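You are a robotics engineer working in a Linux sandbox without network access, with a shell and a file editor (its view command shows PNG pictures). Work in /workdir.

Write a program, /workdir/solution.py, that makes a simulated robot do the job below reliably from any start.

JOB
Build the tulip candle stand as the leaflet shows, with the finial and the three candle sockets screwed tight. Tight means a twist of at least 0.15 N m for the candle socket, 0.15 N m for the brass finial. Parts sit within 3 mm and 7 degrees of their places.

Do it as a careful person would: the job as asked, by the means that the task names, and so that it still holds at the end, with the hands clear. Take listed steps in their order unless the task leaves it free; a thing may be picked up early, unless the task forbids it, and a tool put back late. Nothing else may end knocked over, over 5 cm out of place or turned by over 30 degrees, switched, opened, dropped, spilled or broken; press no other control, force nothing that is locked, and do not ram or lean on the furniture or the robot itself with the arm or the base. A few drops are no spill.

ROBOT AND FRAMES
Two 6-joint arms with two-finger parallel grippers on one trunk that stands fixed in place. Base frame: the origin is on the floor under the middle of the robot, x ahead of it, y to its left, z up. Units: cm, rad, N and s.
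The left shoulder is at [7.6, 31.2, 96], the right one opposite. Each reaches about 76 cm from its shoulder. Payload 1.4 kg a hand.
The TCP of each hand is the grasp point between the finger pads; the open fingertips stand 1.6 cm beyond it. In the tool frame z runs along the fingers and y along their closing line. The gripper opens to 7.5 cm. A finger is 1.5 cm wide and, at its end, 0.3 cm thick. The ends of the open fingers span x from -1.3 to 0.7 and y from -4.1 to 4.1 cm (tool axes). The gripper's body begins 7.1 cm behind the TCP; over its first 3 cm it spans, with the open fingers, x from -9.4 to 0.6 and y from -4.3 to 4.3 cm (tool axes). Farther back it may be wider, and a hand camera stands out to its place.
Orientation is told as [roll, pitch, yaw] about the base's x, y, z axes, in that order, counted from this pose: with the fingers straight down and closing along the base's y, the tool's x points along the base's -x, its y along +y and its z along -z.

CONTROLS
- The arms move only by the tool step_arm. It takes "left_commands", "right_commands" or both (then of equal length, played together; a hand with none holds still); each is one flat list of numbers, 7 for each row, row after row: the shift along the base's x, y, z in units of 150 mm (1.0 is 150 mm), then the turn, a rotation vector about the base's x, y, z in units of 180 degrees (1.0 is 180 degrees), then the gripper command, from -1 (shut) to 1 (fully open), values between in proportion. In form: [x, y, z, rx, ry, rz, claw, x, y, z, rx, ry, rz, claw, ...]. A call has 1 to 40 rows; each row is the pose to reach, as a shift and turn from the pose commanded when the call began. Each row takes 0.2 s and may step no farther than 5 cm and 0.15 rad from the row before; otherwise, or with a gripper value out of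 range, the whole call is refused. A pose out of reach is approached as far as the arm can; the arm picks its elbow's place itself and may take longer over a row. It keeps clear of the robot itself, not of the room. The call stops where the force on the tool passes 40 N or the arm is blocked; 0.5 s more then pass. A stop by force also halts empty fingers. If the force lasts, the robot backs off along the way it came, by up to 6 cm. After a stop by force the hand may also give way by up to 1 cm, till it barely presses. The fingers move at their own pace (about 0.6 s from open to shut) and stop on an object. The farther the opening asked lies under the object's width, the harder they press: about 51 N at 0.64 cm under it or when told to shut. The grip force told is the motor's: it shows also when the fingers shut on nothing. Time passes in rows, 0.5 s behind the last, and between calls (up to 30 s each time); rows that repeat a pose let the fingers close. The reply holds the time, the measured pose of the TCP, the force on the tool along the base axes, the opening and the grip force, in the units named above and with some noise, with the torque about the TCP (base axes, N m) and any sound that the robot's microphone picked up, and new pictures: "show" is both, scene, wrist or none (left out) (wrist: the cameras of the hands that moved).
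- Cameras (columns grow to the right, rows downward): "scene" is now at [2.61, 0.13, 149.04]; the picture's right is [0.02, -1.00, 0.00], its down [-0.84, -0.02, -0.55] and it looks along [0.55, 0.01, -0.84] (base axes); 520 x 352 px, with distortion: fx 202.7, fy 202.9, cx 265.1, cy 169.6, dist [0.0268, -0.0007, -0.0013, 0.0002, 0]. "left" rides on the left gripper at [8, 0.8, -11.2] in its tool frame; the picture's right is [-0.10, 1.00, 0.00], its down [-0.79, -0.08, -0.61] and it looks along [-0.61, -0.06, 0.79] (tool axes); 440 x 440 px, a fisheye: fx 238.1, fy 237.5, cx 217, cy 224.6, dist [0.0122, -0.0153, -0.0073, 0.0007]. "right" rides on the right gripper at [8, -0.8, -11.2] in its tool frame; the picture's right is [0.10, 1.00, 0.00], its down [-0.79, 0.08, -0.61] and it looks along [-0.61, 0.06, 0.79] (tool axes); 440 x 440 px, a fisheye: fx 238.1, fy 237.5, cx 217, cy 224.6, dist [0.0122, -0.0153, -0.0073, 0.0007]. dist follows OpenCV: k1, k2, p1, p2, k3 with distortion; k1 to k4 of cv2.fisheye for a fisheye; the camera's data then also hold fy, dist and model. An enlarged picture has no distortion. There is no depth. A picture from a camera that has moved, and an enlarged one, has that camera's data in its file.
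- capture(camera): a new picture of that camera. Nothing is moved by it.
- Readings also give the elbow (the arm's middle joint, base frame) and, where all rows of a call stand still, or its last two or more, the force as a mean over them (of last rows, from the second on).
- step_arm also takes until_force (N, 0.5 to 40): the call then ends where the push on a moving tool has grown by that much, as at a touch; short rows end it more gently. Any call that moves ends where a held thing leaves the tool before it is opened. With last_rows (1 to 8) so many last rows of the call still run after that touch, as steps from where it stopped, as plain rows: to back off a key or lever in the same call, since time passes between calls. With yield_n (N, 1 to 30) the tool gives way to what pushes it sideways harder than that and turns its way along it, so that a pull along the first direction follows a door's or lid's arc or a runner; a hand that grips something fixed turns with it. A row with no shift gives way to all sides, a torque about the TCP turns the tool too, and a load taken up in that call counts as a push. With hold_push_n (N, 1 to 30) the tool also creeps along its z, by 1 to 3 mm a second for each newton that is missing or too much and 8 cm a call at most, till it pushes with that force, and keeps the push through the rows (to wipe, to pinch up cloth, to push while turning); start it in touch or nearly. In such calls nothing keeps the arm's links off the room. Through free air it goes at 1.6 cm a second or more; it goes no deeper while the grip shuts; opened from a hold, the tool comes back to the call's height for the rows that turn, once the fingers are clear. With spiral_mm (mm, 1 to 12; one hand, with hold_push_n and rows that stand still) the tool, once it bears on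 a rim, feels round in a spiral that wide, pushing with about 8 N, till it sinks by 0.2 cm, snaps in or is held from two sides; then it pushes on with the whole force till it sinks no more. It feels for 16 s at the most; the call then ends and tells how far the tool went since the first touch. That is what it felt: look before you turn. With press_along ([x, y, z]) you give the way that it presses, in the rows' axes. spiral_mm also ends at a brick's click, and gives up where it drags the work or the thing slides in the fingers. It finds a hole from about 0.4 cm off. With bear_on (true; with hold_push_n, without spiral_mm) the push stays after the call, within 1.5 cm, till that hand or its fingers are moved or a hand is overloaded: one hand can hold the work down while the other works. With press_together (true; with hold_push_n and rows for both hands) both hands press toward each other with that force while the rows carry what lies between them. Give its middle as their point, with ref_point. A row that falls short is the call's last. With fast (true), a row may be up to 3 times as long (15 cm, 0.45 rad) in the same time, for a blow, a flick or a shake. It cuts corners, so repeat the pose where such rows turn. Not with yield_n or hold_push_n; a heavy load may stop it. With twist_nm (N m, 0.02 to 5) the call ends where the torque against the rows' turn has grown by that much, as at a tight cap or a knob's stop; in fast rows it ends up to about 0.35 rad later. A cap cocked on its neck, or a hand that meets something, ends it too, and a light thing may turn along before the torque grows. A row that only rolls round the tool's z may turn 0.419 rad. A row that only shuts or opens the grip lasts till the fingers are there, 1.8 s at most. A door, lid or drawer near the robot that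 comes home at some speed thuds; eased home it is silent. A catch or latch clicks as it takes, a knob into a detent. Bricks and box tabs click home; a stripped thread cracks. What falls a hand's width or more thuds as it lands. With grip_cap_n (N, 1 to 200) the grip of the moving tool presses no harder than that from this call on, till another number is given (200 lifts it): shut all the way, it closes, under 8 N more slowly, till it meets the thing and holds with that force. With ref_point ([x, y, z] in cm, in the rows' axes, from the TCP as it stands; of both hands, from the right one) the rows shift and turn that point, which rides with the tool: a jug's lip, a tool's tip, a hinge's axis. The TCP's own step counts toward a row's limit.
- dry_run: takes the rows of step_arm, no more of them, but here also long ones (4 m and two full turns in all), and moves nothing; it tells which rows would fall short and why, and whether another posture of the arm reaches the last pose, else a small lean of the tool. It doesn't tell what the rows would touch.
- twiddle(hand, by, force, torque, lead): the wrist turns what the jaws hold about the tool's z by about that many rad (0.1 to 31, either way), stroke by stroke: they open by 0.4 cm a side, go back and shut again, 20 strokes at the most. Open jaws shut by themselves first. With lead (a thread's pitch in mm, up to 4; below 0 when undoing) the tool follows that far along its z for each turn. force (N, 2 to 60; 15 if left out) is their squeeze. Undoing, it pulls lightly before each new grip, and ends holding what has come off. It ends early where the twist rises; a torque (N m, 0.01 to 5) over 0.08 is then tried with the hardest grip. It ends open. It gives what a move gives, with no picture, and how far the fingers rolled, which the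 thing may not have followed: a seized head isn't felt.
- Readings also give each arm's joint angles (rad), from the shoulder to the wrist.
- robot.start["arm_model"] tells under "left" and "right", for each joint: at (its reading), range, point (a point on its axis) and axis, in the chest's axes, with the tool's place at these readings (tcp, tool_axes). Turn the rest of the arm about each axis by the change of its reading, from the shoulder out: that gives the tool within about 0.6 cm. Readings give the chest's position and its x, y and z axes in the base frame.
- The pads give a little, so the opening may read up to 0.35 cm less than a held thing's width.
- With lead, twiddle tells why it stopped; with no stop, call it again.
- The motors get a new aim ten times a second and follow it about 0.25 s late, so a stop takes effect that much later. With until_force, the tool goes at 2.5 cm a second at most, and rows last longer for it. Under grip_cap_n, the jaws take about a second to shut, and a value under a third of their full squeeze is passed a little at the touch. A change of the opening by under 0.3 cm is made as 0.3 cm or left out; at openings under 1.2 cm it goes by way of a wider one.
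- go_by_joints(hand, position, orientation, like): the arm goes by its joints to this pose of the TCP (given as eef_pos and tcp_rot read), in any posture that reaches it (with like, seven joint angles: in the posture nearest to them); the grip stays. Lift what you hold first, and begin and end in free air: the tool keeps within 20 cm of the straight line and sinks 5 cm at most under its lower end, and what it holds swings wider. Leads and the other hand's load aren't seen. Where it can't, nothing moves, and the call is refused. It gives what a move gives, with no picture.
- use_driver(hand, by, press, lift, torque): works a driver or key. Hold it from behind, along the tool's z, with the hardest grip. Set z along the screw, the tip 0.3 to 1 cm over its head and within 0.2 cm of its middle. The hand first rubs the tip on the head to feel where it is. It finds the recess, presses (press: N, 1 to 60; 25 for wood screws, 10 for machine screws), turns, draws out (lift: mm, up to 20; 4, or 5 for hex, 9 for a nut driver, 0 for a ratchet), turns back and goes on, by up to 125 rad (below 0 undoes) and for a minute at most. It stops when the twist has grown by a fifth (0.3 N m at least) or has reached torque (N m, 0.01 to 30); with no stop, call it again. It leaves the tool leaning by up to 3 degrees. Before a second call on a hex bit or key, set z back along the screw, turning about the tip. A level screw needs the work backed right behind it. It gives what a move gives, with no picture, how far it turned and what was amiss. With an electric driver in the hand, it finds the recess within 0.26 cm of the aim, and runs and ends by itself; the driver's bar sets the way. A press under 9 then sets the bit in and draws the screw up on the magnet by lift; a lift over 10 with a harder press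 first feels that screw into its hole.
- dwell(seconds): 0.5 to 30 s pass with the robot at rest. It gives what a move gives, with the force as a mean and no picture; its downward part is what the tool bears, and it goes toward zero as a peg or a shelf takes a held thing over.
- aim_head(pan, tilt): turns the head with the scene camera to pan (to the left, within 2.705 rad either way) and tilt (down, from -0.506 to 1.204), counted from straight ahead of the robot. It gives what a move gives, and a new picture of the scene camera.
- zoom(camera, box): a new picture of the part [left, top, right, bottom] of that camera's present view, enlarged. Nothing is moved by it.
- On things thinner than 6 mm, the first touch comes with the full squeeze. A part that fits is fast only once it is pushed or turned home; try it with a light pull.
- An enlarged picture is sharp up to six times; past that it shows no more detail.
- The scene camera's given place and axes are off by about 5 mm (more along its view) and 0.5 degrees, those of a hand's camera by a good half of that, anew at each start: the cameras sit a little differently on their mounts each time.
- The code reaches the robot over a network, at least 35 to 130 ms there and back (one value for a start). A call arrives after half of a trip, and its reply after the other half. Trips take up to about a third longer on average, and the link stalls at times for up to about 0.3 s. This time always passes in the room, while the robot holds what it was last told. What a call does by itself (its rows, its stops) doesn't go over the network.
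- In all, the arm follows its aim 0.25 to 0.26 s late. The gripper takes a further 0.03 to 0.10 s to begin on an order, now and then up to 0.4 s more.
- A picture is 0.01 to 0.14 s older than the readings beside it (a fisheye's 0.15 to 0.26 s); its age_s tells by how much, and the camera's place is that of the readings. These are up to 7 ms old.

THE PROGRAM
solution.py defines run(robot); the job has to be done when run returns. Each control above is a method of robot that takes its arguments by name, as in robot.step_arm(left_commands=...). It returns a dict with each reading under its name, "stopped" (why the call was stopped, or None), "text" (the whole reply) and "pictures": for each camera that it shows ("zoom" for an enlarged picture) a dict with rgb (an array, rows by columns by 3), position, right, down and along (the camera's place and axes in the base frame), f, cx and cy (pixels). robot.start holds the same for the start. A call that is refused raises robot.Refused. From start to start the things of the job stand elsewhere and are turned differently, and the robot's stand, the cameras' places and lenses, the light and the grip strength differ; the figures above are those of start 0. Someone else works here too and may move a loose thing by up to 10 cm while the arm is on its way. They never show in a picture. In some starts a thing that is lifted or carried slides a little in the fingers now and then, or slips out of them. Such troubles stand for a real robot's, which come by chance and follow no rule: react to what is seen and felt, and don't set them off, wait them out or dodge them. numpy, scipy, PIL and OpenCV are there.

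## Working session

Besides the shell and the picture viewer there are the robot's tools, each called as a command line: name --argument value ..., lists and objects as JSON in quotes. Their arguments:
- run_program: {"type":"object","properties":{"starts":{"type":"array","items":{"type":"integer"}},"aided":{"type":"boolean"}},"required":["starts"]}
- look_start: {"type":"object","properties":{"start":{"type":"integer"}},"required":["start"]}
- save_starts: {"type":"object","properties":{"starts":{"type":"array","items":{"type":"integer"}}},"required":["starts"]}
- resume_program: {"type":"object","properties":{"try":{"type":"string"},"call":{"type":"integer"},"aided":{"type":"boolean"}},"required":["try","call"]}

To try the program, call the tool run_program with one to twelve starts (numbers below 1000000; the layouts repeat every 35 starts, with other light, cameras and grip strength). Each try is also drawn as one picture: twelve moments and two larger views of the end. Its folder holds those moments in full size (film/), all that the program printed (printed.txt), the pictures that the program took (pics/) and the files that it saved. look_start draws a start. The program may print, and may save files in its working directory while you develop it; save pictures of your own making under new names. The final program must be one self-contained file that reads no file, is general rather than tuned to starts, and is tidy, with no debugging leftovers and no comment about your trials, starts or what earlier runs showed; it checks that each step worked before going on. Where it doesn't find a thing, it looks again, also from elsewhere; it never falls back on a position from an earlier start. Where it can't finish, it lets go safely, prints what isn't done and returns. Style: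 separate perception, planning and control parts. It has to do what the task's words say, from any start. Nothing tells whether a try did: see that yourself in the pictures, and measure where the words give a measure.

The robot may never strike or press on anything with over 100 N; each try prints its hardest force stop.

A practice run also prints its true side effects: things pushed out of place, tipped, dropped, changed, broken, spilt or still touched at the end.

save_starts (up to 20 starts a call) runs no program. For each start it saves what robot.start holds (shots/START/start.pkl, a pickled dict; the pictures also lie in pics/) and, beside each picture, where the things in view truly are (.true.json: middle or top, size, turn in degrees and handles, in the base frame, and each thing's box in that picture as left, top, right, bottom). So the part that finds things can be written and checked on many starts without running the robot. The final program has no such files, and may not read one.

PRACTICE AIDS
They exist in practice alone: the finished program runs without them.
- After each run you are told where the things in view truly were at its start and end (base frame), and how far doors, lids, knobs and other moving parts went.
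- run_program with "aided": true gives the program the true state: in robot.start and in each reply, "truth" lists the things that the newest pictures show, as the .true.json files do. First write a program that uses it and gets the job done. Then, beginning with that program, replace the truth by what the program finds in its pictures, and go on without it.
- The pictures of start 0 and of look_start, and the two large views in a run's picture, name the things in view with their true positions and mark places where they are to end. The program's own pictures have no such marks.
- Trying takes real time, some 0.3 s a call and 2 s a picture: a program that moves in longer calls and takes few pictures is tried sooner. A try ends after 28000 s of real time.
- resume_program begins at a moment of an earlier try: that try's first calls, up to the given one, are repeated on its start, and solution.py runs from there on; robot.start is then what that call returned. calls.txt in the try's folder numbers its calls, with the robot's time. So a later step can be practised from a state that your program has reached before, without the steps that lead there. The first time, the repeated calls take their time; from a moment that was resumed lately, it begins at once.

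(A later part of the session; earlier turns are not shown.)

```bash
cd /workdir; cat src/80_job* src/40_eyes*
```

```text
# =====================================================================================
# The job
# =====================================================================================

class Job:
    """Goes through the leaflet, and starts a step over where it did not work."""

    ATTEMPTS = 8

    def __init__(self, robot):
        estimate, link = Estimate(), Link(robot)
        self.arms = [Arm(link, side, estimate) for side in ('left', 'right')]
        self.eyes = Eyes(link, estimate, self.arms)
        self.plan = Planner(self.eyes, self.arms)
        self.hands = Hands(self.eyes, self.plan)
        self.seats = {}

    def insist(self, step, *arguments):
        """Does a step; after trouble it takes the hands away, looks at everything again and starts the step over."""
        for attempt in range(self.ATTEMPTS):
            try:
                if attempt:
                    self.recover(keep_hold=attempt % 2 == 1)
                return step(*arguments)
            except Trouble as trouble:
                print('Trouble:', trouble)
                self.plan.setbacks += [arm.at for arm in self.arms]
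        raise Trouble('no attempt worked')

    def free_hands(self, keep_hold=False):
        """Takes both hands clear of the work."""
        for arm in self.arms:
            part = arm.held
            if part and not arm.grips(part.kind):
                arm.grip(0)
            if part and arm.width < 0.25:
                arm.held = None
                self.eyes.lose(part)
            if not arm.held and arm.opening == 0:
                arm.grip(arm.width + 1.6)
            if self.hands.is_out(arm):
                with suppress(Stop):
                    arm.bear(arm.bearing_force)
                    self.hands.withdraw(arm, float(np.clip(self.plan.summit() + 3 - arm.at[2, 3], 0, 7)) + 1)
        self.rest_hands(keep_hold)

    def rest_hands(self, keep_hold=False):
        """Takes the hands to their rest: first the idle one, unless the other is in its way."""
        idle, busy = sorted(self.arms, key=lambda arm: (bool(arm.held), -np.linalg.norm((arm.at - self.eyes.foot.at)[:2, 3])))
        with suppress(NoWay):
            self.hands.rest(idle)
        for arm in (busy, idle):
            if arm.held and not (keep_hold and arm.grips(arm.held.kind)):
                self.hands.put_down(arm)
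            self.hands.rest(arm)

    def recover(self, keep_hold=False):
        if self.eyes.layout:
            self.free_hands(keep_hold)
            for arm in self.arms:
                arm.loosen(0.3)
            self.eyes.survey()
            self.examine()

    def examine(self):
        for part in self.eyes.loose:
            if part.rivals:
                self.hands.examine(part)

    def need(self, kind):
        """The parts of a kind that stand ready; if none is known, it looks for them with the hands' cameras too."""
        eyes = self.eyes
        ready = lambda: [part for part in eyes.parts if part.kind is kind and not part.seat]
        middle, *trays = eyes.layout.places
        for arm, place in zip(self.arms * 2, (*trays, middle, middle)):
            if not ready():
                self.hands.go(arm, self.plan.viewpoint(arm, np.r_[place, 0]), FULL_OPENING)
                eyes.search_with(arm)
                self.hands.rest(arm)
                self.examine()
        if not ready():
            raise Trouble('no %s is to be seen' % kind)
        return ready()

    def look_round(self):
        for arm in self.arms:
            arm.park_at(self.plan.rest_pose(arm))
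        for pan, tilt in ((0.0, 1.0), (0.0, 0.85), (0.25, 1.1), (-0.25, 1.1)):
            self.eyes.turn_head(pan, tilt)
            if self.eyes.map_trays():
                self.eyes.survey()
                return self.need(FOOT)
        raise Trouble('the trays are not to be seen')

    def calibrate(self, arm, tray):
        self.need(FOOT)
        self.hands.calibrate(arm, tray)
        self.hands.rest(arm)
        self.eyes.map_trays()
        self.examine()

    def place_foot(self):
        """Brings the foot to where both arms will reach all its branches."""
        self.need(FOOT)
        for _ in range(2):
            tow = self.plan.choose_tow(self.eyes.foot, self.eyes.layout.room)
            if tow:
                self.hands.rest(self.plan.other(tow[0]))
                self.hands.tow(*tow)

    def fetch(self, seat):
        """Takes up a part for a seat and tells with which arm.

        One that lies awkwardly is first laid down in a better way; where it is hemmed in, a neighbour is moved.
        """
        self.rest_hands()
        self.eyes.remember()
        parts = [seat.part] if seat.part else self.need(seat.kind)
        choice = self.plan.choose_fetch(parts, seat)
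        neighbours = [other for other in self.eyes.near(parts[0].middle, parts[0].kind.size + 2) if other in self.eyes.loose]
        if choice is None and (move := self.plan.choose_fetch(parts) or self.plan.choose_fetch(neighbours)):
            self.hands.pick(*move)
            self.hands.put_down(move[0], seat if move[1] in parts else None)
            self.recover()
            choice = self.plan.choose_fetch(self.need(seat.kind), seat)
        if choice is None:
            raise Trouble('no arm can take a %s to its place' % seat.kind)
        self.hands.pick(*choice)
        return choice[0]

    def mount(self, seat):
        """Puts a part on a seat, screws it tight if it is of that kind, and checks it."""
        hands, plan, kind = self.hands, self.plan, seat.kind
        self.need(FOOT)
        if seat.part and kind.screws:
            arm = max(self.arms, key=lambda arm: plan.choose_stroke(arm, seat)[0])
            _, tilt, first, angle = plan.choose_stroke(arm, seat)
            hands.watchers = [arm]
            hands.approach(arm, seat.part, lambda: grasp(kind, seat.part.at, first - angle / 2, max(tilt, 20 * DEG)), kind.lift)
        else:
            arm = next((arm for arm in self.arms if arm.held and arm.held.kind is kind), None) or self.fetch(seat)
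            azimuth = plan.choose_azimuth(arm, seat)
            hands.line_up(arm, seat, azimuth)
            (hands.feed if kind is BRANCH else hands.lower)(arm, seat, azimuth)
            if kind.screws:
                hands.start_thread(arm, seat)
            hands.let_go(arm, seat)
        if kind.screws:
            hands.screw(arm, seat)
        hands.withdraw(arm, kind.lift)
        hands.check_seated(seat)
        seat.done = True

    def prepare(self):
        self.insist(self.look_round)
        for arm, tray in zip(self.arms, self.eyes.layout.trays):
            self.insist(self.calibrate, arm, tray)
        self.insist(self.place_foot)

    def assemble(self):
        """Fills all empty seats in the leaflet's order."""
        for kind, carrier, places, entry in LEAFLET:
            if kind not in self.seats:
                self.seats[kind] = [Seat(kind, part, place, entry)
                                    for part in self.eyes.stand if part.kind is carrier for place in places]
            while seats := [seat for seat in self.seats[kind] if not seat.done]:
                self.insist(self.mount, self.plan.choose_seat(seats))

    def build(self):
        """Builds the stand, looks it over with the hands clear, and mends what is amiss."""
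        self.prepare()
        for _ in range(2):
            self.assemble()
            self.insist(self.free_hands)
            missing = self.eyes.missing()
            if not missing:
                return
            for part in missing:
                self.eyes.lose(part)
            self.recover()

    def finish(self):
        """Takes the hands clear, and tells what is left undone."""
        for attempt in range(4):
            try:
                for arm in self.arms:
                    if arm.held and attempt > 1:
                        self.hands.release(arm)
                self.free_hands()
                break
            except Trouble as trouble:
                print('Trouble:', trouble)
        undone = [(kind.count - sum(seat.done for seat in self.seats.get(kind, [])), kind) for kind, *_ in LEAFLET]
        undone = ['%d x %s' % entry for entry in undone if entry[0]]
        print('Not done: ' + ', '.join(undone) if undone else 'The candle stand is built.')


def run(robot):
    job = Job(robot)
    try:
        job.build()
    except Trouble as trouble:
        print('Giving up:', trouble)
    job.finish()

# =====================================================================================
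# Perception: looking at the parts
# =====================================================================================

CLEAR = 0.33


class Part(Frame):
    """A part of the stand. Its parent is the table, the hand that holds it or the part that it sits on."""

    def __init__(self, kind, table):
        super().__init__(table, np.eye(4), np.zeros(6), kind.stored)
        self.kind, self.seat, self.rest, self.rivals = kind, None, np.eye(4), []

    @property
    def yaw(self):
        """The azimuth that tells how the part is turned; a round part that stands has none."""
        return azimuth_of(self.at[:3, 2]) if is_lying(self.at) else azimuth_of(self.at[:3, 0]) * (not self.kind.round)

    @property
    def middle(self):
        return apply(self.at, self.kind.middle)

    def slips(self, amounts):
        """Twists of the held part, from rows of how far it slides along the pads, swings between them and spins."""
        axes = self.local[:3, :3]
        grip = axes @ self.kind.grip_point
        turns = np.outer(amounts[:, 2], Y) + np.outer(amounts[:, 3] * (not self.kind.round), axes[:, 2])
        return np.c_[amounts[:, :2] @ (X, Z) + grip - Rotation.from_rotvec(turns).apply(grip), turns]

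    def big_slips(self, count=4000):
        """Many twists by which the held part may have slipped, from small to large."""
        random = np.random.default_rng(0)
        return self.slips(random.laplace(size=(count, 4)) * (0.25, 0.25, 5 * DEG, 6 * DEG))

    def allow_slip(self, shift, angle):
        """Lets the held part have slipped a little."""
        twists = self.slips(np.diag([shift, shift, angle, angle]))
        self.loosen(np.r_[0, 0.01, 0, np.array([0.3, 0.1, 0.3]) * DEG])
        self.estimate.cov[self.block, self.block] += twists.T @ twists

    def centre_in_hand(self):
        """Takes into account that the pads hold the gripped axis midway between them and along their faces."""
        for _ in range(2):
            local = self.local
            reach, axis = local[:3, :3] @ self.kind.grip_point, local[:3, 2]
            rows = np.zeros((2, len(self.estimate.mean)))
            rows[0, self.block] = lever(reach)[1] / 0.025
            rows[1, self.block] = np.r_[0, 0, 0, np.cross(axis, Y)] / (0.7 * DEG)
            self.estimate.correct(np.array([(local[1, 3] + reach[1]) / 0.025, axis[1] / (0.7 * DEG)]), rows)


class Seat:
    """Where a kind of part belongs on another part, and how far above that it begins to enter."""

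    def __init__(self, kind, parent, local, entry):
        self.kind, self.parent, self.local, self.entry = kind, parent, local, entry
        self.part, self.done = None, False

    @property
    def at(self):
        return self.parent.at @ self.local

    def miss(self, part):
        """The twist by which a part is off this seat, in the seat's axes; a round part has no turn to be off by."""
        relative = inv(self.at) @ part.at
        turn = turn_between(Z, relative[:3, 2]) if part.kind.round else relative[:3, :3]
        return np.r_[relative[:3, 3], rotvec(turn)]

    def holds(self, part, rise=0.0):
        """Whether a part is seen to sit here, at most a rise too high."""
        miss = self.miss(part)
        return np.hypot(*miss[:2]) < 0.32 and miss[2] < rise + 0.28 and np.linalg.norm(miss[3:]) < 6 * DEG

    def fill(self, part):
        if part is not None:
            part.seat = self
        elif self.part is not None:
            self.part.seat, self.done = None, False
        self.part = part


class Eyes:
    """The cameras, and what has been seen with them."""

    def __init__(self, link, estimate, arms):
        self.link, self.estimate, self.arms = link, estimate, arms
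        self.table = Frame(Anchor(estimate), upright((0, 0, 74.0)), spread(0, 0.02, 0.4, 0))
        self.lens = link.robot.start['pictures']['scene']
        self.camera = Frame(Anchor(estimate, camera_pose(self.lens)), np.eye(4), spread(0.6, 0.7, 0.9))
        self.parts, self.holders, self.doubts, self.background = [], [], [], []
        self.lost = [Part(kind, self.table) for kinds in LOOK_ALIKES for kind in kinds for _ in range(kind.count)]
        self.foot, self.overview, self.layout = self.lost[0], None, None

    @property
    def level(self):
        return self.table.at[2, 3]

    @property
    def stand(self):
        """The foot and what is mounted on it."""
        return [part for part in self.parts if part is self.foot or part.seat]

    @property
    def loose(self):
        return [part for part in self.parts if part.parent is self.table and part is not self.foot]

    def near(self, point, radius):
        """The parts at rest that reach into a ball."""
        return [part for part in self.parts
                if part.parent not in self.arms and np.linalg.norm(part.middle - point) < radius + part.kind.size]

    def picture(self, arm, data):
        if not arm:
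            self.camera.parent.at = camera_pose(data)
        return Picture(data, (arm or self).camera)

    def whole(self, arm):
        """A picture by an arm's camera or, with None, by the head's."""
        name = arm.side if arm else 'scene'
        return self.picture(arm, self.link.call('capture', camera=name)['pictures'][name])

    def zoom(self, arm, centre, radius):
        """An enlarged picture round a point."""
        owner = arm or self
        whole = Lens(owner.lens, owner.camera)
        pixel = whole.project(centre)[0]
        half = max(radius * whole.focal[0] / np.linalg.norm(centre - owner.camera.at[:3, 3]), whole.size[1] / 12)
        half = np.minimum(half * whole.size / whole.size[1], whole.size / 2)
        pixel = np.clip(pixel, half, whole.size - half)
        box = [int(round(v)) for v in (*(pixel - half), *(pixel + half))]
        return self.picture(arm, self.link.call('zoom', camera=arm.side if arm else 'scene', box=box)['pictures']['zoom'])

    def fit(self, pictures, bodies):
        """Fits bodies to pictures: first all that is at rest as a whole, then the hands, their loads and the rest one by one."""
        riding = [body for body in bodies if body in self.arms or body.parent in self.arms]
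        resting = [body for body in bodies if body not in riding]
        groups = [resting] + [[body] for body in riding + resting * (len(resting) > 1)]
        return Fit(self.estimate, pictures, bodies, [*self.arms, *self.parts]).run(groups)

    def look(self, arms, centre, radius):
        """Takes a picture round a point with the arm at work, and one with an arm that watches, and fits what is there.

        Where the watcher's picture does not fit, its pose is sought more widely; if that fails too it is left out.
        """
        bodies = [arms[0], *filter(None, [arms[0].held]), *self.near(centre, radius)]
        pictures = [self.zoom(arm, centre, radius) for arm in arms]
        for doubt in (0, 0.5) * (len(arms) - 1):
            arms[1].loosen(doubt)
            fit = self.fit(pictures, bodies)
            if fit.support(bodies[1:], pictures[1:]) > CLEAR:
                return fit
            fit.undo()
        return self.fit(pictures[:1], bodies)

    def turn_head(self, pan, tilt):
        self.overview = self.picture(None, self.link.call('aim_head', pan=pan, tilt=tilt)['pictures']['scene'])
        self.background = []

    def map_trays(self):
        """Maps the trays, and tells whether both are in view."""
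        outlines = Layout.outlines(self.overview, self.level)
        if len(outlines) == 2:
            self.layout = Layout(outlines)
        return len(outlines) == 2

    def table_pictures(self):
        """The head's pictures of the middle of the table and of the trays."""
        return [self.zoom(None, np.r_[place, self.level + 3], 20) for place in self.layout.places]

    def remember(self):
        """Notes how the table looks while all is in order, so that a part that falls later shows as a change."""
        if not self.lost and all(lean_of(part.at) < 6 * DEG for part in self.loose):
            self.background = self.table_pictures()

    def lose(self, part):
        """Gives up what is known of a part's place."""
        if part.seat:
            part.seat.fill(None)
        self.parts.remove(part)
        self.lost.append(part)

    def doubt(self, part):
        """Notes that a part was not seen where and as it had seemed to be."""
        self.doubts.append((part.kind, part.at))

    def doubted(self, thing):
        """How often that has happened where a part or a match is."""
        return sum(kind is thing.kind and is_lying(at) == is_lying(thing.at) and np.linalg.norm((at - thing.at)[:2, 3]) < 1.5
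                   for kind, at in self.doubts)

    def trust(self, match):
        return match.score * 0.6 ** self.doubted(match)

    def adopt(self, part, match):
        """Takes a lost part to rest on the table or a tray, where the line of sight to a match comes down."""
        at, camera = match.at, match.camera
        if part is self.foot:
            at = at @ upright((0, 0, 0), THIRD * round(wrap(part.yaw - azimuth_of(at[:3, 0])) / THIRD))
        sight = at[:3, 3] - camera.at[:3, 3]
        keep = np.diag([1.0, 1, 0, 0, 0, 1])
        keep[:2, 2] = -sight[:2] / sight[2]
        part.put(camera, inv(camera.at) @ at, np.zeros(6))
        part.attach(self.table, match.spread(), keep)
        part.nominal[2, 3] = self.layout.ground(at[:3, 3]) + match.rest[2, 3]
        part.rest, part.shape = match.rest, match.shape
        self.lost.remove(part)
        self.parts.append(part)

    def find(self, views, kinds):
        """Gives the lost parts of some look-alike kinds those free places that, all in all, match them best.

        Each view is a picture, and a mask of where in it a part may have fallen.
        """
        lost, matches, places = [part for part in self.lost if part.kind in kinds], [], []
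        for kind, (picture, stirred) in product(dict.fromkeys(part.kind for part in lost), views):
            free, ground = uncovered(picture, self.parts), (self.layout, self.level)
            matches += search(picture, free, kind, kind.rests, kind.stored, *ground)
            matches += search(picture, free * stirred, kind, kind.rests + kind.falls, kind.shape, *ground, 0.15)
        for match in sorted(matches, key=self.trust, reverse=True):
            if all(gap_between(match, other) > (-0.3 if other.kind in kinds else -2.5) for other in self.loose):
                place = next((place for place in places if gap_between(match, place[0]) < -0.3), None)
                (places if place is None else place).append([match] if place is None else match)
        options = [[[match for match in place if match.kind is part.kind] for place in places] for part in lost]
        scores = np.array([[self.trust(rivals[0]) if rivals else 0 for rivals in row] for row in options])
        for i, j in zip(*linear_sum_assignment(scores.reshape(len(lost), len(places)), maximize=True)):
            if rivals := options[i][j]:
                self.adopt(lost[i], rivals[0])
                standing = [match for match in rivals if not is_lying(match.at)]
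                lost[i].rivals = distinct(standing[:1] + rivals, 7) if self.background else []

    def search_all(self, views):
        """Searches views by one camera for the lost parts, and keeps those whose edges bear them out."""
        known = list(self.parts)
        for kinds in LOOK_ALIKES:
            self.find(views, kinds)
        found = [part for part in self.parts if part not in known]
        fit = self.fit([picture for picture, _ in views], found)
        for part in found:
            if fit.support([part]) < (0.2 if part.rivals else CLEAR):
                self.doubt(part)
                self.lose(part)

    def search_with(self, arm):
        """Searches all that an arm's camera sees."""
        picture = self.whole(arm)
        tint = sum(picture.tints[name] for name in {part.kind.tint for part in self.lost})
        self.search_all([(picture, cv2.blur(tint, (5, 5)) > cv2.blur(tint, (41, 41)) + 0.15)])

    def examine(self, part, pictures):
        """Settles in which of the ways that it seemed to a part rests, flat or propped up, from close pictures."""
        before, trials = self.estimate.save(), []
        for match, propped in product(part.rivals, (False, True)):
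            self.estimate.restore(before)
            part.put(self.table, inv(self.table.at) @ match.at, match.spread(propped))
            part.shape = match.shape
            support = self.fit(pictures, [part]).support([part])
            trials.append((support - 0.05 * propped, match, part.nominal, self.estimate.save()))
        support, match, part.nominal, state = max(trials, key=lambda trial: trial[0])
        self.estimate.restore(state if support > CLEAR else before)
        part.rest, part.shape, part.rivals = match.rest, match.shape, []
        if support <= CLEAR:
            self.doubt(part)
            self.lose(part)

    def survey(self):
        """Finds the stand and all loose parts with the head's camera.

        A part is kept if it is seen where it was: the more reason there is to think that it has moved, the more clearly.
        """
        pictures = self.table_pictures()
        changes = [picture.changes(earlier) for picture, earlier in zip(pictures, self.background or pictures)]
        if self.foot in self.parts:
            self.foot.loosen(spread(4, 0, 0, 3))
            fit = self.fit(pictures[:1], self.stand)
            if fit.support(self.stand) < CLEAR:
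                fit.undo()
                self.lose(self.foot)
        fit = self.fit(pictures, self.loose)
        for part in self.loose:
            shown = np.array([1 - uncovered(picture, [part]) for picture in pictures])
            reasons = self.doubted(part) + int(np.sum(shown * changes) > 0.2 * np.sum(shown))
            if reasons > 1 or fit.support([part]) < (0.15, 0.45)[reasons]:
                self.lose(part)
        self.search_all([(picture, cv2.dilate(change, np.ones((9, 9), np.uint8))) for picture, change in zip(pictures, changes)])
        self.background = self.background or pictures

    def check_round(self, arm, point):
        """Makes sure, with an arm's camera, that the loose parts round a point are still where they were."""
        picture = self.whole(arm)
        parts = [part for part in self.near(point, 14) if part in self.loose]
        fit = self.fit([picture], [arm, *parts])
        sightings = [fit.sighting(picture, part) for part in parts if not self.doubted(part)]
        gone = [s.body for s in sightings if len(s) > 0.3 * s.wanted and s.support() < 0.24]
        for part in gone:
            self.doubt(part)
        if gone:
            fit.undo()
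            raise Trouble('the %s is not where it was' % gone[0].kind)

    def missing(self):
        """The glasses of the stand that the head's camera does not see on it."""
        self.foot.loosen(spread(0.5, 0, 0, 1))
        fit = self.fit([self.zoom(None, self.foot.at[:3, 3] + 16 * Z, 15)], self.stand)
        return [part for part in self.stand if part.kind is GLASS and fit.support([part]) < 0.2]
```

```bash
cd /workdir; cat src/10_geom* src/25_parts*
```

```text
import math
from contextlib import suppress
from functools import cached_property, lru_cache
from itertools import combinations, product

import cv2
import numpy as np
from scipy.linalg import block_diag
from scipy.optimize import linear_sum_assignment
from scipy.spatial import ConvexHull
from scipy.spatial.distance import cdist
from scipy.spatial.transform import Rotation


class Trouble(Exception):
    """A step did not go as it should."""


class NoWay(Trouble):
    """A move cannot be planned."""


class Stop(Trouble):
    """The robot ended a move early, for the reason given."""


# =====================================================================================
# Geometry (centimetres and radians; a pose is a 4 x 4 matrix)
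# =====================================================================================

X, Y, Z = np.eye(3)
DEG = math.pi / 180
FINGERS_DOWN = np.diag([-1.0, 1.0, -1.0])


def unit(v):
    v = np.asarray(v, float)
    return v / np.maximum(np.linalg.norm(v, axis=-1, keepdims=True), 1e-12)


def rot(vector):
    return cv2.Rodrigues(np.array(vector, float))[0]


def rotvec(matrix):
    return Rotation.from_matrix(matrix).as_rotvec()


def square_up(matrix):
    left, _, right = np.linalg.svd(matrix)
    return left @ right


def pose(position=(0, 0, 0), axes=None):
    out = np.eye(4)
    out[:3, 3] = position
    if axes is not None:
        out[:3, :3] = axes
    return out


def upright(position, yaw=0.0):
    return pose(position, rot(Z * yaw))


def inv(a):
    return pose(-a[:3, :3].T @ a[:3, 3], a[:3, :3].T)


def apply(a, points):
    return np.asarray(points, float) @ a[:3, :3].T + a[:3, 3]


def shifted(a, shift):
    return pose(a[:3, 3] + shift, a[:3, :3])


def nudged(a, twist):
    """The pose shifted by twist[:3] and turned about its own origin by twist[3:]."""
    return pose(a[:3, 3] + twist[:3], rot(twist[3:]) @ a[:3, :3])


def difference(a, b):
    """The twist that nudges b into a."""
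    return np.r_[a[:3, 3] - b[:3, 3], rotvec(a[:3, :3] @ b[:3, :3].T)]


def between(a, b, share):
    return nudged(a, share * difference(b, a))


def lever(arm):
    """Carries a twist about one point over to a point that lies arm away from it."""
    out = np.eye(6)
    out[:3, 3:] = [[0, arm[2], -arm[1]], [-arm[2], 0, arm[0]], [arm[1], -arm[0], 0]]
    return out


def both(axes):
    """Turns the two halves of a twist."""
    out = np.zeros((6, 6))
    out[:3, :3] = out[3:, 3:] = axes
    return out


def turned_about(a, point, angle):
    """The pose turned about the vertical through a point."""
    return upright(point, angle) @ pose(-np.asarray(point)) @ a


def turn_between(a, b):
    """The shortest rotation that takes direction a to direction b."""
    axis = np.cross(a, b)
    return rot(unit(axis) * math.atan2(np.linalg.norm(axis), np.dot(a, b)))


def heading(azimuth):
    return np.array([math.cos(azimuth), math.sin(azimuth), 0.0])


def azimuth_of(v):
    return math.atan2(v[1], v[0])


def wrap(angle, period=2 * math.pi):
    return (angle + period / 2) % period - period / 2


def ramp(values, low, high):
    return np.clip((values - low) / (high - low), 0, 1)


def lean_of(a):
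    return math.acos(min(1.0, max(-1.0, a[2, 2])))


def is_lying(a):
    return a[2, 2] < 0.7


def pointing(azimuth, tilt):
    """Tool axes with the closing line level and the fingers tilted from straight down toward an azimuth."""
    return rot(Z * azimuth) @ rot(-Y * tilt) @ FINGERS_DOWN


def attitude(tool):
    """The azimuth and the tilt in which a tool is pointing."""
    return azimuth_of(tool[:3, 1]) - math.pi / 2, math.pi - lean_of(tool)


def eased(count):
    t = np.arange(1, count + 1) / count
    return t * t * (3 - 2 * t)


def line(start, goal, stride=1.5):
    """Tool poses, one a row, along a straight way that begins and ends gently."""
    twist = difference(goal, start)
    count = math.ceil(1.5 * max(np.linalg.norm(twist[:3]) / stride, np.linalg.norm(twist[3:]) / 0.08) + 0.5)
    return [nudged(start, share * twist) for share in eased(count)]


# =====================================================================================
# What the parts look like, where they go and how they are held
# =====================================================================================

POCKET_RADIUS, PLATE_TOP, POCKET_TOP, POST_TOP, STUD_TOP = 1.8, 10.5, 12.5, 13.4, 15.8
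CUP_REACH, CUP_TOP, CUP_STUD_TOP, PEG_TOP = 6.6, 3.6, 4.8, 3.06
FOOT_RADIUS, FOOT_HEEL = 6.8, 5.7
TRAY_FLOOR, RIM_TOP = 0.6, 1.7
FULL_OPENING = 7.5
THIRD = 2 * math.pi / 3


def foot_shape():
    shape = Shape().lathe([
        (0, 0), (6.8, 0), (6.8, 2.0), (6.2, 2.6), (3.6, 2.6), (3.0, 3.2), (1.1, 4.2), (0.9, 4.95), (1.75, 6.42),
        (0.79, 8.42), (1.39, 9.39), (2.9, 10.18), (2.9, PLATE_TOP), (0.85, PLATE_TOP), (0.85, POST_TOP),
        (0.37, POST_TOP), (0.37, STUD_TOP - 0.08), (0.29, STUD_TOP), (0, STUD_TOP)])
    for k in range(3):
        at = upright((0, 0, 0), k * THIRD)
        shape.box((POCKET_RADIUS - 0.82, POCKET_RADIUS + 0.82), (-0.82, 0.82), (PLATE_TOP + 0.002, POCKET_TOP), at)
        shape.block([(x, y, z) for y in (-0.38, 0.38)
                     for x, z in ((2.3, 9.59), (2.3, 10.49), (6.98, 10.29), (6.98, 10.49))], at)
        shape.box((5.94, 6.98), (-0.484, 0.484), (10.492, 10.88), at)
    return shape


def branch_shape():
    shape = Shape().box((-0.57, 0.56), (-0.57, 0.57), (2.07, PEG_TOP)).box((-0.45, 0.45), (-0.45, 0.45), (0, 2.068))
    shape.tube([(x, 0, z) for x, z in ((0.56, 2.57), (1.58, 2.57), (2.37, 2.21), (3.14, 1.27), (4.03, 0.8),
                                       (5.51, 0.8), (6.33, 1.25), (6.68, 2.16))], 0.385)
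    return shape.lathe([(0, 2.39), (0.48, 2.39), (0.89, 2.6), (0.89, CUP_TOP), (0.27, CUP_TOP),
                        (0.27, CUP_STUD_TOP - 0.08), (0.19, CUP_STUD_TOP), (0, CUP_STUD_TOP)], pose((CUP_REACH, 0, 0)))


def candle_shape():
    return turned([(0, 0), (0.7, 0), (0.7, 5.59), (0.31, 6.2), (0, 6.2)], smooth=(2,))


def turned(profile, smooth=()):
    return Shape().lathe(profile, smooth=smooth)


def toppled(slope, height, spin=0.0):
    """The pose of a part that has tipped: its axis rises by a slope from a height, and it has spun about that axis."""
    return pose(height * Z, rot(Y * (90 - slope) * DEG) @ rot(Z * spin * DEG))


class Kind:
    """One kind of part.

    bulk lists upright cylinders (x, y, radius, bottom, top) that enclose it. It is gripped on a round side of
    grip_radius that stands grip_at along its x, with the fingertips tip_height above its bottom. stored is its shape
    together with its holder. A search for it begins where its tint shows, taken as the point mark, and must score likeness;
    it stands in one of some yaws, or lies in one of the falls.
    """

    def __init__(self, name, shape, bulk, weight, grip_radius, tip_height, squeeze, likeness, grip_at=0.0,
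                 count=3, tint='brass', mark=None, stored=None, yaws=(0.0,), falls=(), screws=False):
        self.name, self.shape, self.bulk, self.weight = name, shape, np.array(bulk, float), weight
        self.count, self.tint, self.stored, self.likeness = count, tint, stored or shape, likeness
        self.rests, self.round, self.screws = [upright((0, 0, 0), yaw) for yaw in yaws], len(yaws) == 1, screws
        self.falls = [upright((0, 0, 0), yaw) @ fall for fall in falls for yaw in np.arange(0, 360, 10) * DEG]
        self.grip_radius, self.tip_height, self.squeeze, self.grip_at = grip_radius, tip_height, squeeze, grip_at
        self.opening = min(2 * grip_radius + 1.6, FULL_OPENING)
        self.height = self.bulk[:, 4].max()
        self.lift = max(3.5, self.height - tip_height + 0.6)
        back, front = np.min(self.bulk[:, 0] - self.bulk[:, 2]), np.max(self.bulk[:, 0] + self.bulk[:, 2])
        self.middle = np.array([(back + front) / 2, 0, self.height / 2])
        self.size = math.hypot(front - back, self.height) / 2
        self.mark = self.middle if mark is None else np.array(mark, float)
        self.grip_point = np.array([grip_at, 0, tip_height + 0.6])

    def cylinders(self, at):
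        """Upright cylinders (x, y, z, radius, half the height) that stand for it at a pose."""
        x, y, radius, low, high = self.bulk.T
        if not is_lying(at):
            return np.c_[apply(at, np.c_[x, y, (low + high) / 2]), radius, (high - low) / 2 + radius * math.sin(lean_of(at))]
        inset = np.minimum(radius, high - low) / 2
        return np.vstack([np.c_[apply(at, np.c_[x, y, z]), radius, radius] for z in np.linspace(low + inset, high - inset, 5)])

    def __repr__(self):
        return self.name


FOOT = Kind('foot', foot_shape(),
            [(0, 0, 6.8, 0, 2.6), (0, 0, 2.9, 2.6, POCKET_TOP), (0, 0, 0.85, POCKET_TOP, POST_TOP),
             (0, 0, 0.4, POST_TOP, STUD_TOP)]
            + [(*(r * heading(k * THIRD))[:2], 0.7, 9.7, 10.9) for k in range(3) for r in (3.6, 5.0, 6.4)],
            weight=17.0, grip_radius=0.48, tip_height=10.0, squeeze=200, likeness=0.28, grip_at=6.46,
            count=1, mark=(0, 0, PLATE_TOP), yaws=np.arange(0, 120, 6) * DEG)
BRANCH = Kind('branch', branch_shape(),
              [(0, 0, 0.8, 0, PEG_TOP), (1.6, 0, 0.7, 1.9, 3.0), (3.0, 0, 0.7, 0.8, 2.3), (4.4, 0, 0.7, 0.4, 1.2),
               (CUP_REACH, 0, 0.9, 0.6, CUP_TOP), (CUP_REACH, 0, 0.3, CUP_TOP, CUP_STUD_TOP)],
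              weight=0.8, grip_radius=0.88, tip_height=2.3, squeeze=200, likeness=0.33, grip_at=CUP_REACH,
              mark=(3.3, 0, 1.2), stored=branch_shape().box((-1.0, 1.0), (-1.0, 1.0), (0, 1.8), edges=False),
              yaws=np.arange(0, 360, 10) * DEG,
              falls=[toppled(slope, 0.45, spin) for slope in (3.3, 65) for spin in (92.5, -92.5)])
DISC = Kind('locking disc', turned([(0.42, 0.01), (0.42, 0), (2.59, 0), (2.59, 0.9), (0.42, 1.1), (0.42, 0.01)]),
            [(0, 0, 2.6, 0, 1.1)], weight=0.8, grip_radius=2.59, tip_height=0.15, squeeze=25, likeness=0.6, count=1,
            falls=[toppled(65, 1.1)])
FINIAL = Kind('finial', turned([(0, 0), (1.33, 0), (1.33, 1.8), (0.5, 2.41), (0.78, 3.09), (0.13, 4.3), (0, 4.3)]),
              [(0, 0, 1.35, 0, 2.1), (0, 0, 0.8, 2.1, 4.3)], weight=0.5, grip_radius=1.33, tip_height=0.35, squeeze=32,
              likeness=0.45, count=1, mark=(0, 0, 1.2), falls=[toppled(0, 1.33)], screws=True)
PAN = Kind('wax pan', turned([(0.36, 0.01), (0.36, 0), (2.78, 0), (2.78, 0.96), (2.66, 0.96), (2.66, 0.2), (0.36, 0.2),
                              (0.36, 0.01)]),
           [(0, 0, 2.8, 0, 1.0)], weight=0.3, grip_radius=2.78, tip_height=0.15, squeeze=20, likeness=0.45,
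           falls=[toppled(63, 1.25)])
SOCKET = Kind('candle socket', turned([(0, 0), (1.435, 0), (1.435, 2.4), (1.28, 2.7), (0.9, 2.7), (0.75, 2.52), (0.75, 1.2),
                                       (0, 1.2)], smooth=(2, 5)),
              [(0, 0, 1.45, 0, 2.7)], weight=0.5, grip_radius=1.435, tip_height=1.25, squeeze=32, likeness=0.6,
              falls=[toppled(0, 1.435)], screws=True)
CANDLE = Kind('candle', candle_shape(), [(0, 0, 0.7, 0, 6.7)], weight=0.1, grip_radius=0.7, tip_height=2.8, squeeze=12,
              likeness=0.38, tint='wax', stored=candle_shape().lathe([(0, 0), (1.385, 0), (1.385, 1.4), (0.7, 1.4)]),
              falls=[toppled(0, 0.7)])
GLASS = Kind('glass', turned([(1.7, 0.01), (1.7, 0), (1.88, 0), (1.88, 1.68), (1.88, 2.19), (2.76, 4.34), (2.52, 5.66),
                              (2.3, 7.18), (2.82, 9.04), (2.61, 9.04), (2.1, 7.18), (1.7, 0.01)], smooth=(4, 5, 6, 7, 10)),
             [(0, 0, 1.9, 0, 2.5), (0, 0, 2.85, 2.5, 9.05)], weight=0.5, grip_radius=2.8, tip_height=3.6, squeeze=15,
             likeness=0.3, tint='ruby', falls=[toppled(0.7, 2.7), toppled(11.5, 1.84)])
LOOK_ALIKES = (FOOT,), (GLASS,), (BRANCH,), (PAN, DISC), (SOCKET, FINIAL), (CANDLE,)

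# The leaflet's steps: the kind, the kind that carries it, its poses on that, and how far above them it begins to enter.
LEAFLET = [
    (BRANCH, FOOT, [upright(POCKET_RADIUS * heading(k * THIRD) + PLATE_TOP * Z, k * THIRD) for k in range(3)], 2.0),
    (DISC, FOOT, [pose((0, 0, 13.6))], 2.2),
    (FINIAL, FOOT, [pose((0, 0, 14.7))], 1.1),
    (PAN, BRANCH, [pose((CUP_REACH, 0, CUP_TOP))], 1.2),
    (SOCKET, BRANCH, [pose((CUP_REACH, 0, CUP_TOP + 0.22))], 0.98),
    (CANDLE, BRANCH, [pose((CUP_REACH, 0, CUP_TOP + 1.48))], 1.45),
    (GLASS, BRANCH, [pose((CUP_REACH, 0, CUP_TOP + 0.22))], 7.9)]

FINGER_TIP = np.array([0.69, 0.0, 1.45])
FINGER_SECTIONS = np.array([
    [(0.69, 0.0, 1.45), (-0.43, 0.0, 1.44), (-0.43, 0.28, 1.44), (0.69, 0.28, 1.45)],
    [(0.68, 0.02, -0.4), (-2.03, 0.02, -0.4), (-2.03, 0.69, -0.4), (0.68, 0.49, -0.4)],
    [(0.62, 0.11, -3.7), (-4.4, 0.11, -3.7), (-4.4, 0.93, -3.7), (0.62, 1.82, -3.7)],
    [(0.6, 0.2, -7.1), (-9.4, 0.2, -7.1), (-9.4, 1.5, -7.1), (0.6, 2.6, -7.1)]])


def gripper_shape(opening):
    """The two fingers, of which the outlines near the tips are known well, and the body behind them."""
    shape = Shape(0.15, 0.1)
    for side in (1, -1):
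        sections = (FINGER_SECTIONS + (0, opening / 2, 0)) * (1, side, 1)
        for i, (near, far) in enumerate(zip(sections[:-1], sections[1:])):
            shape.block(np.vstack([near, far]), edges=False)
            normals = unit(np.cross(np.roll(far, -1, 0) - near, far - np.roll(near, -1, 0)))
            normals *= np.sign(np.sum(normals * (near - near.mean(axis=0)), axis=1, keepdims=True))
            for j in range(4 if i < 2 else 0):
                shape.edge(near[j], far[j], normals[j - 1], normals[j], crease=False)
                if i == 0:
                    shape.edge(near[j], near[(j + 1) % 4], normals[j], Z, crease=False)
    return shape.box((-9.4, 0.6), (-4.6, 4.6), (-10.1, -6.2), edges=False).box((-7.4, -1.4), (-3, 3), (-20, -10.1), edges=False)
```

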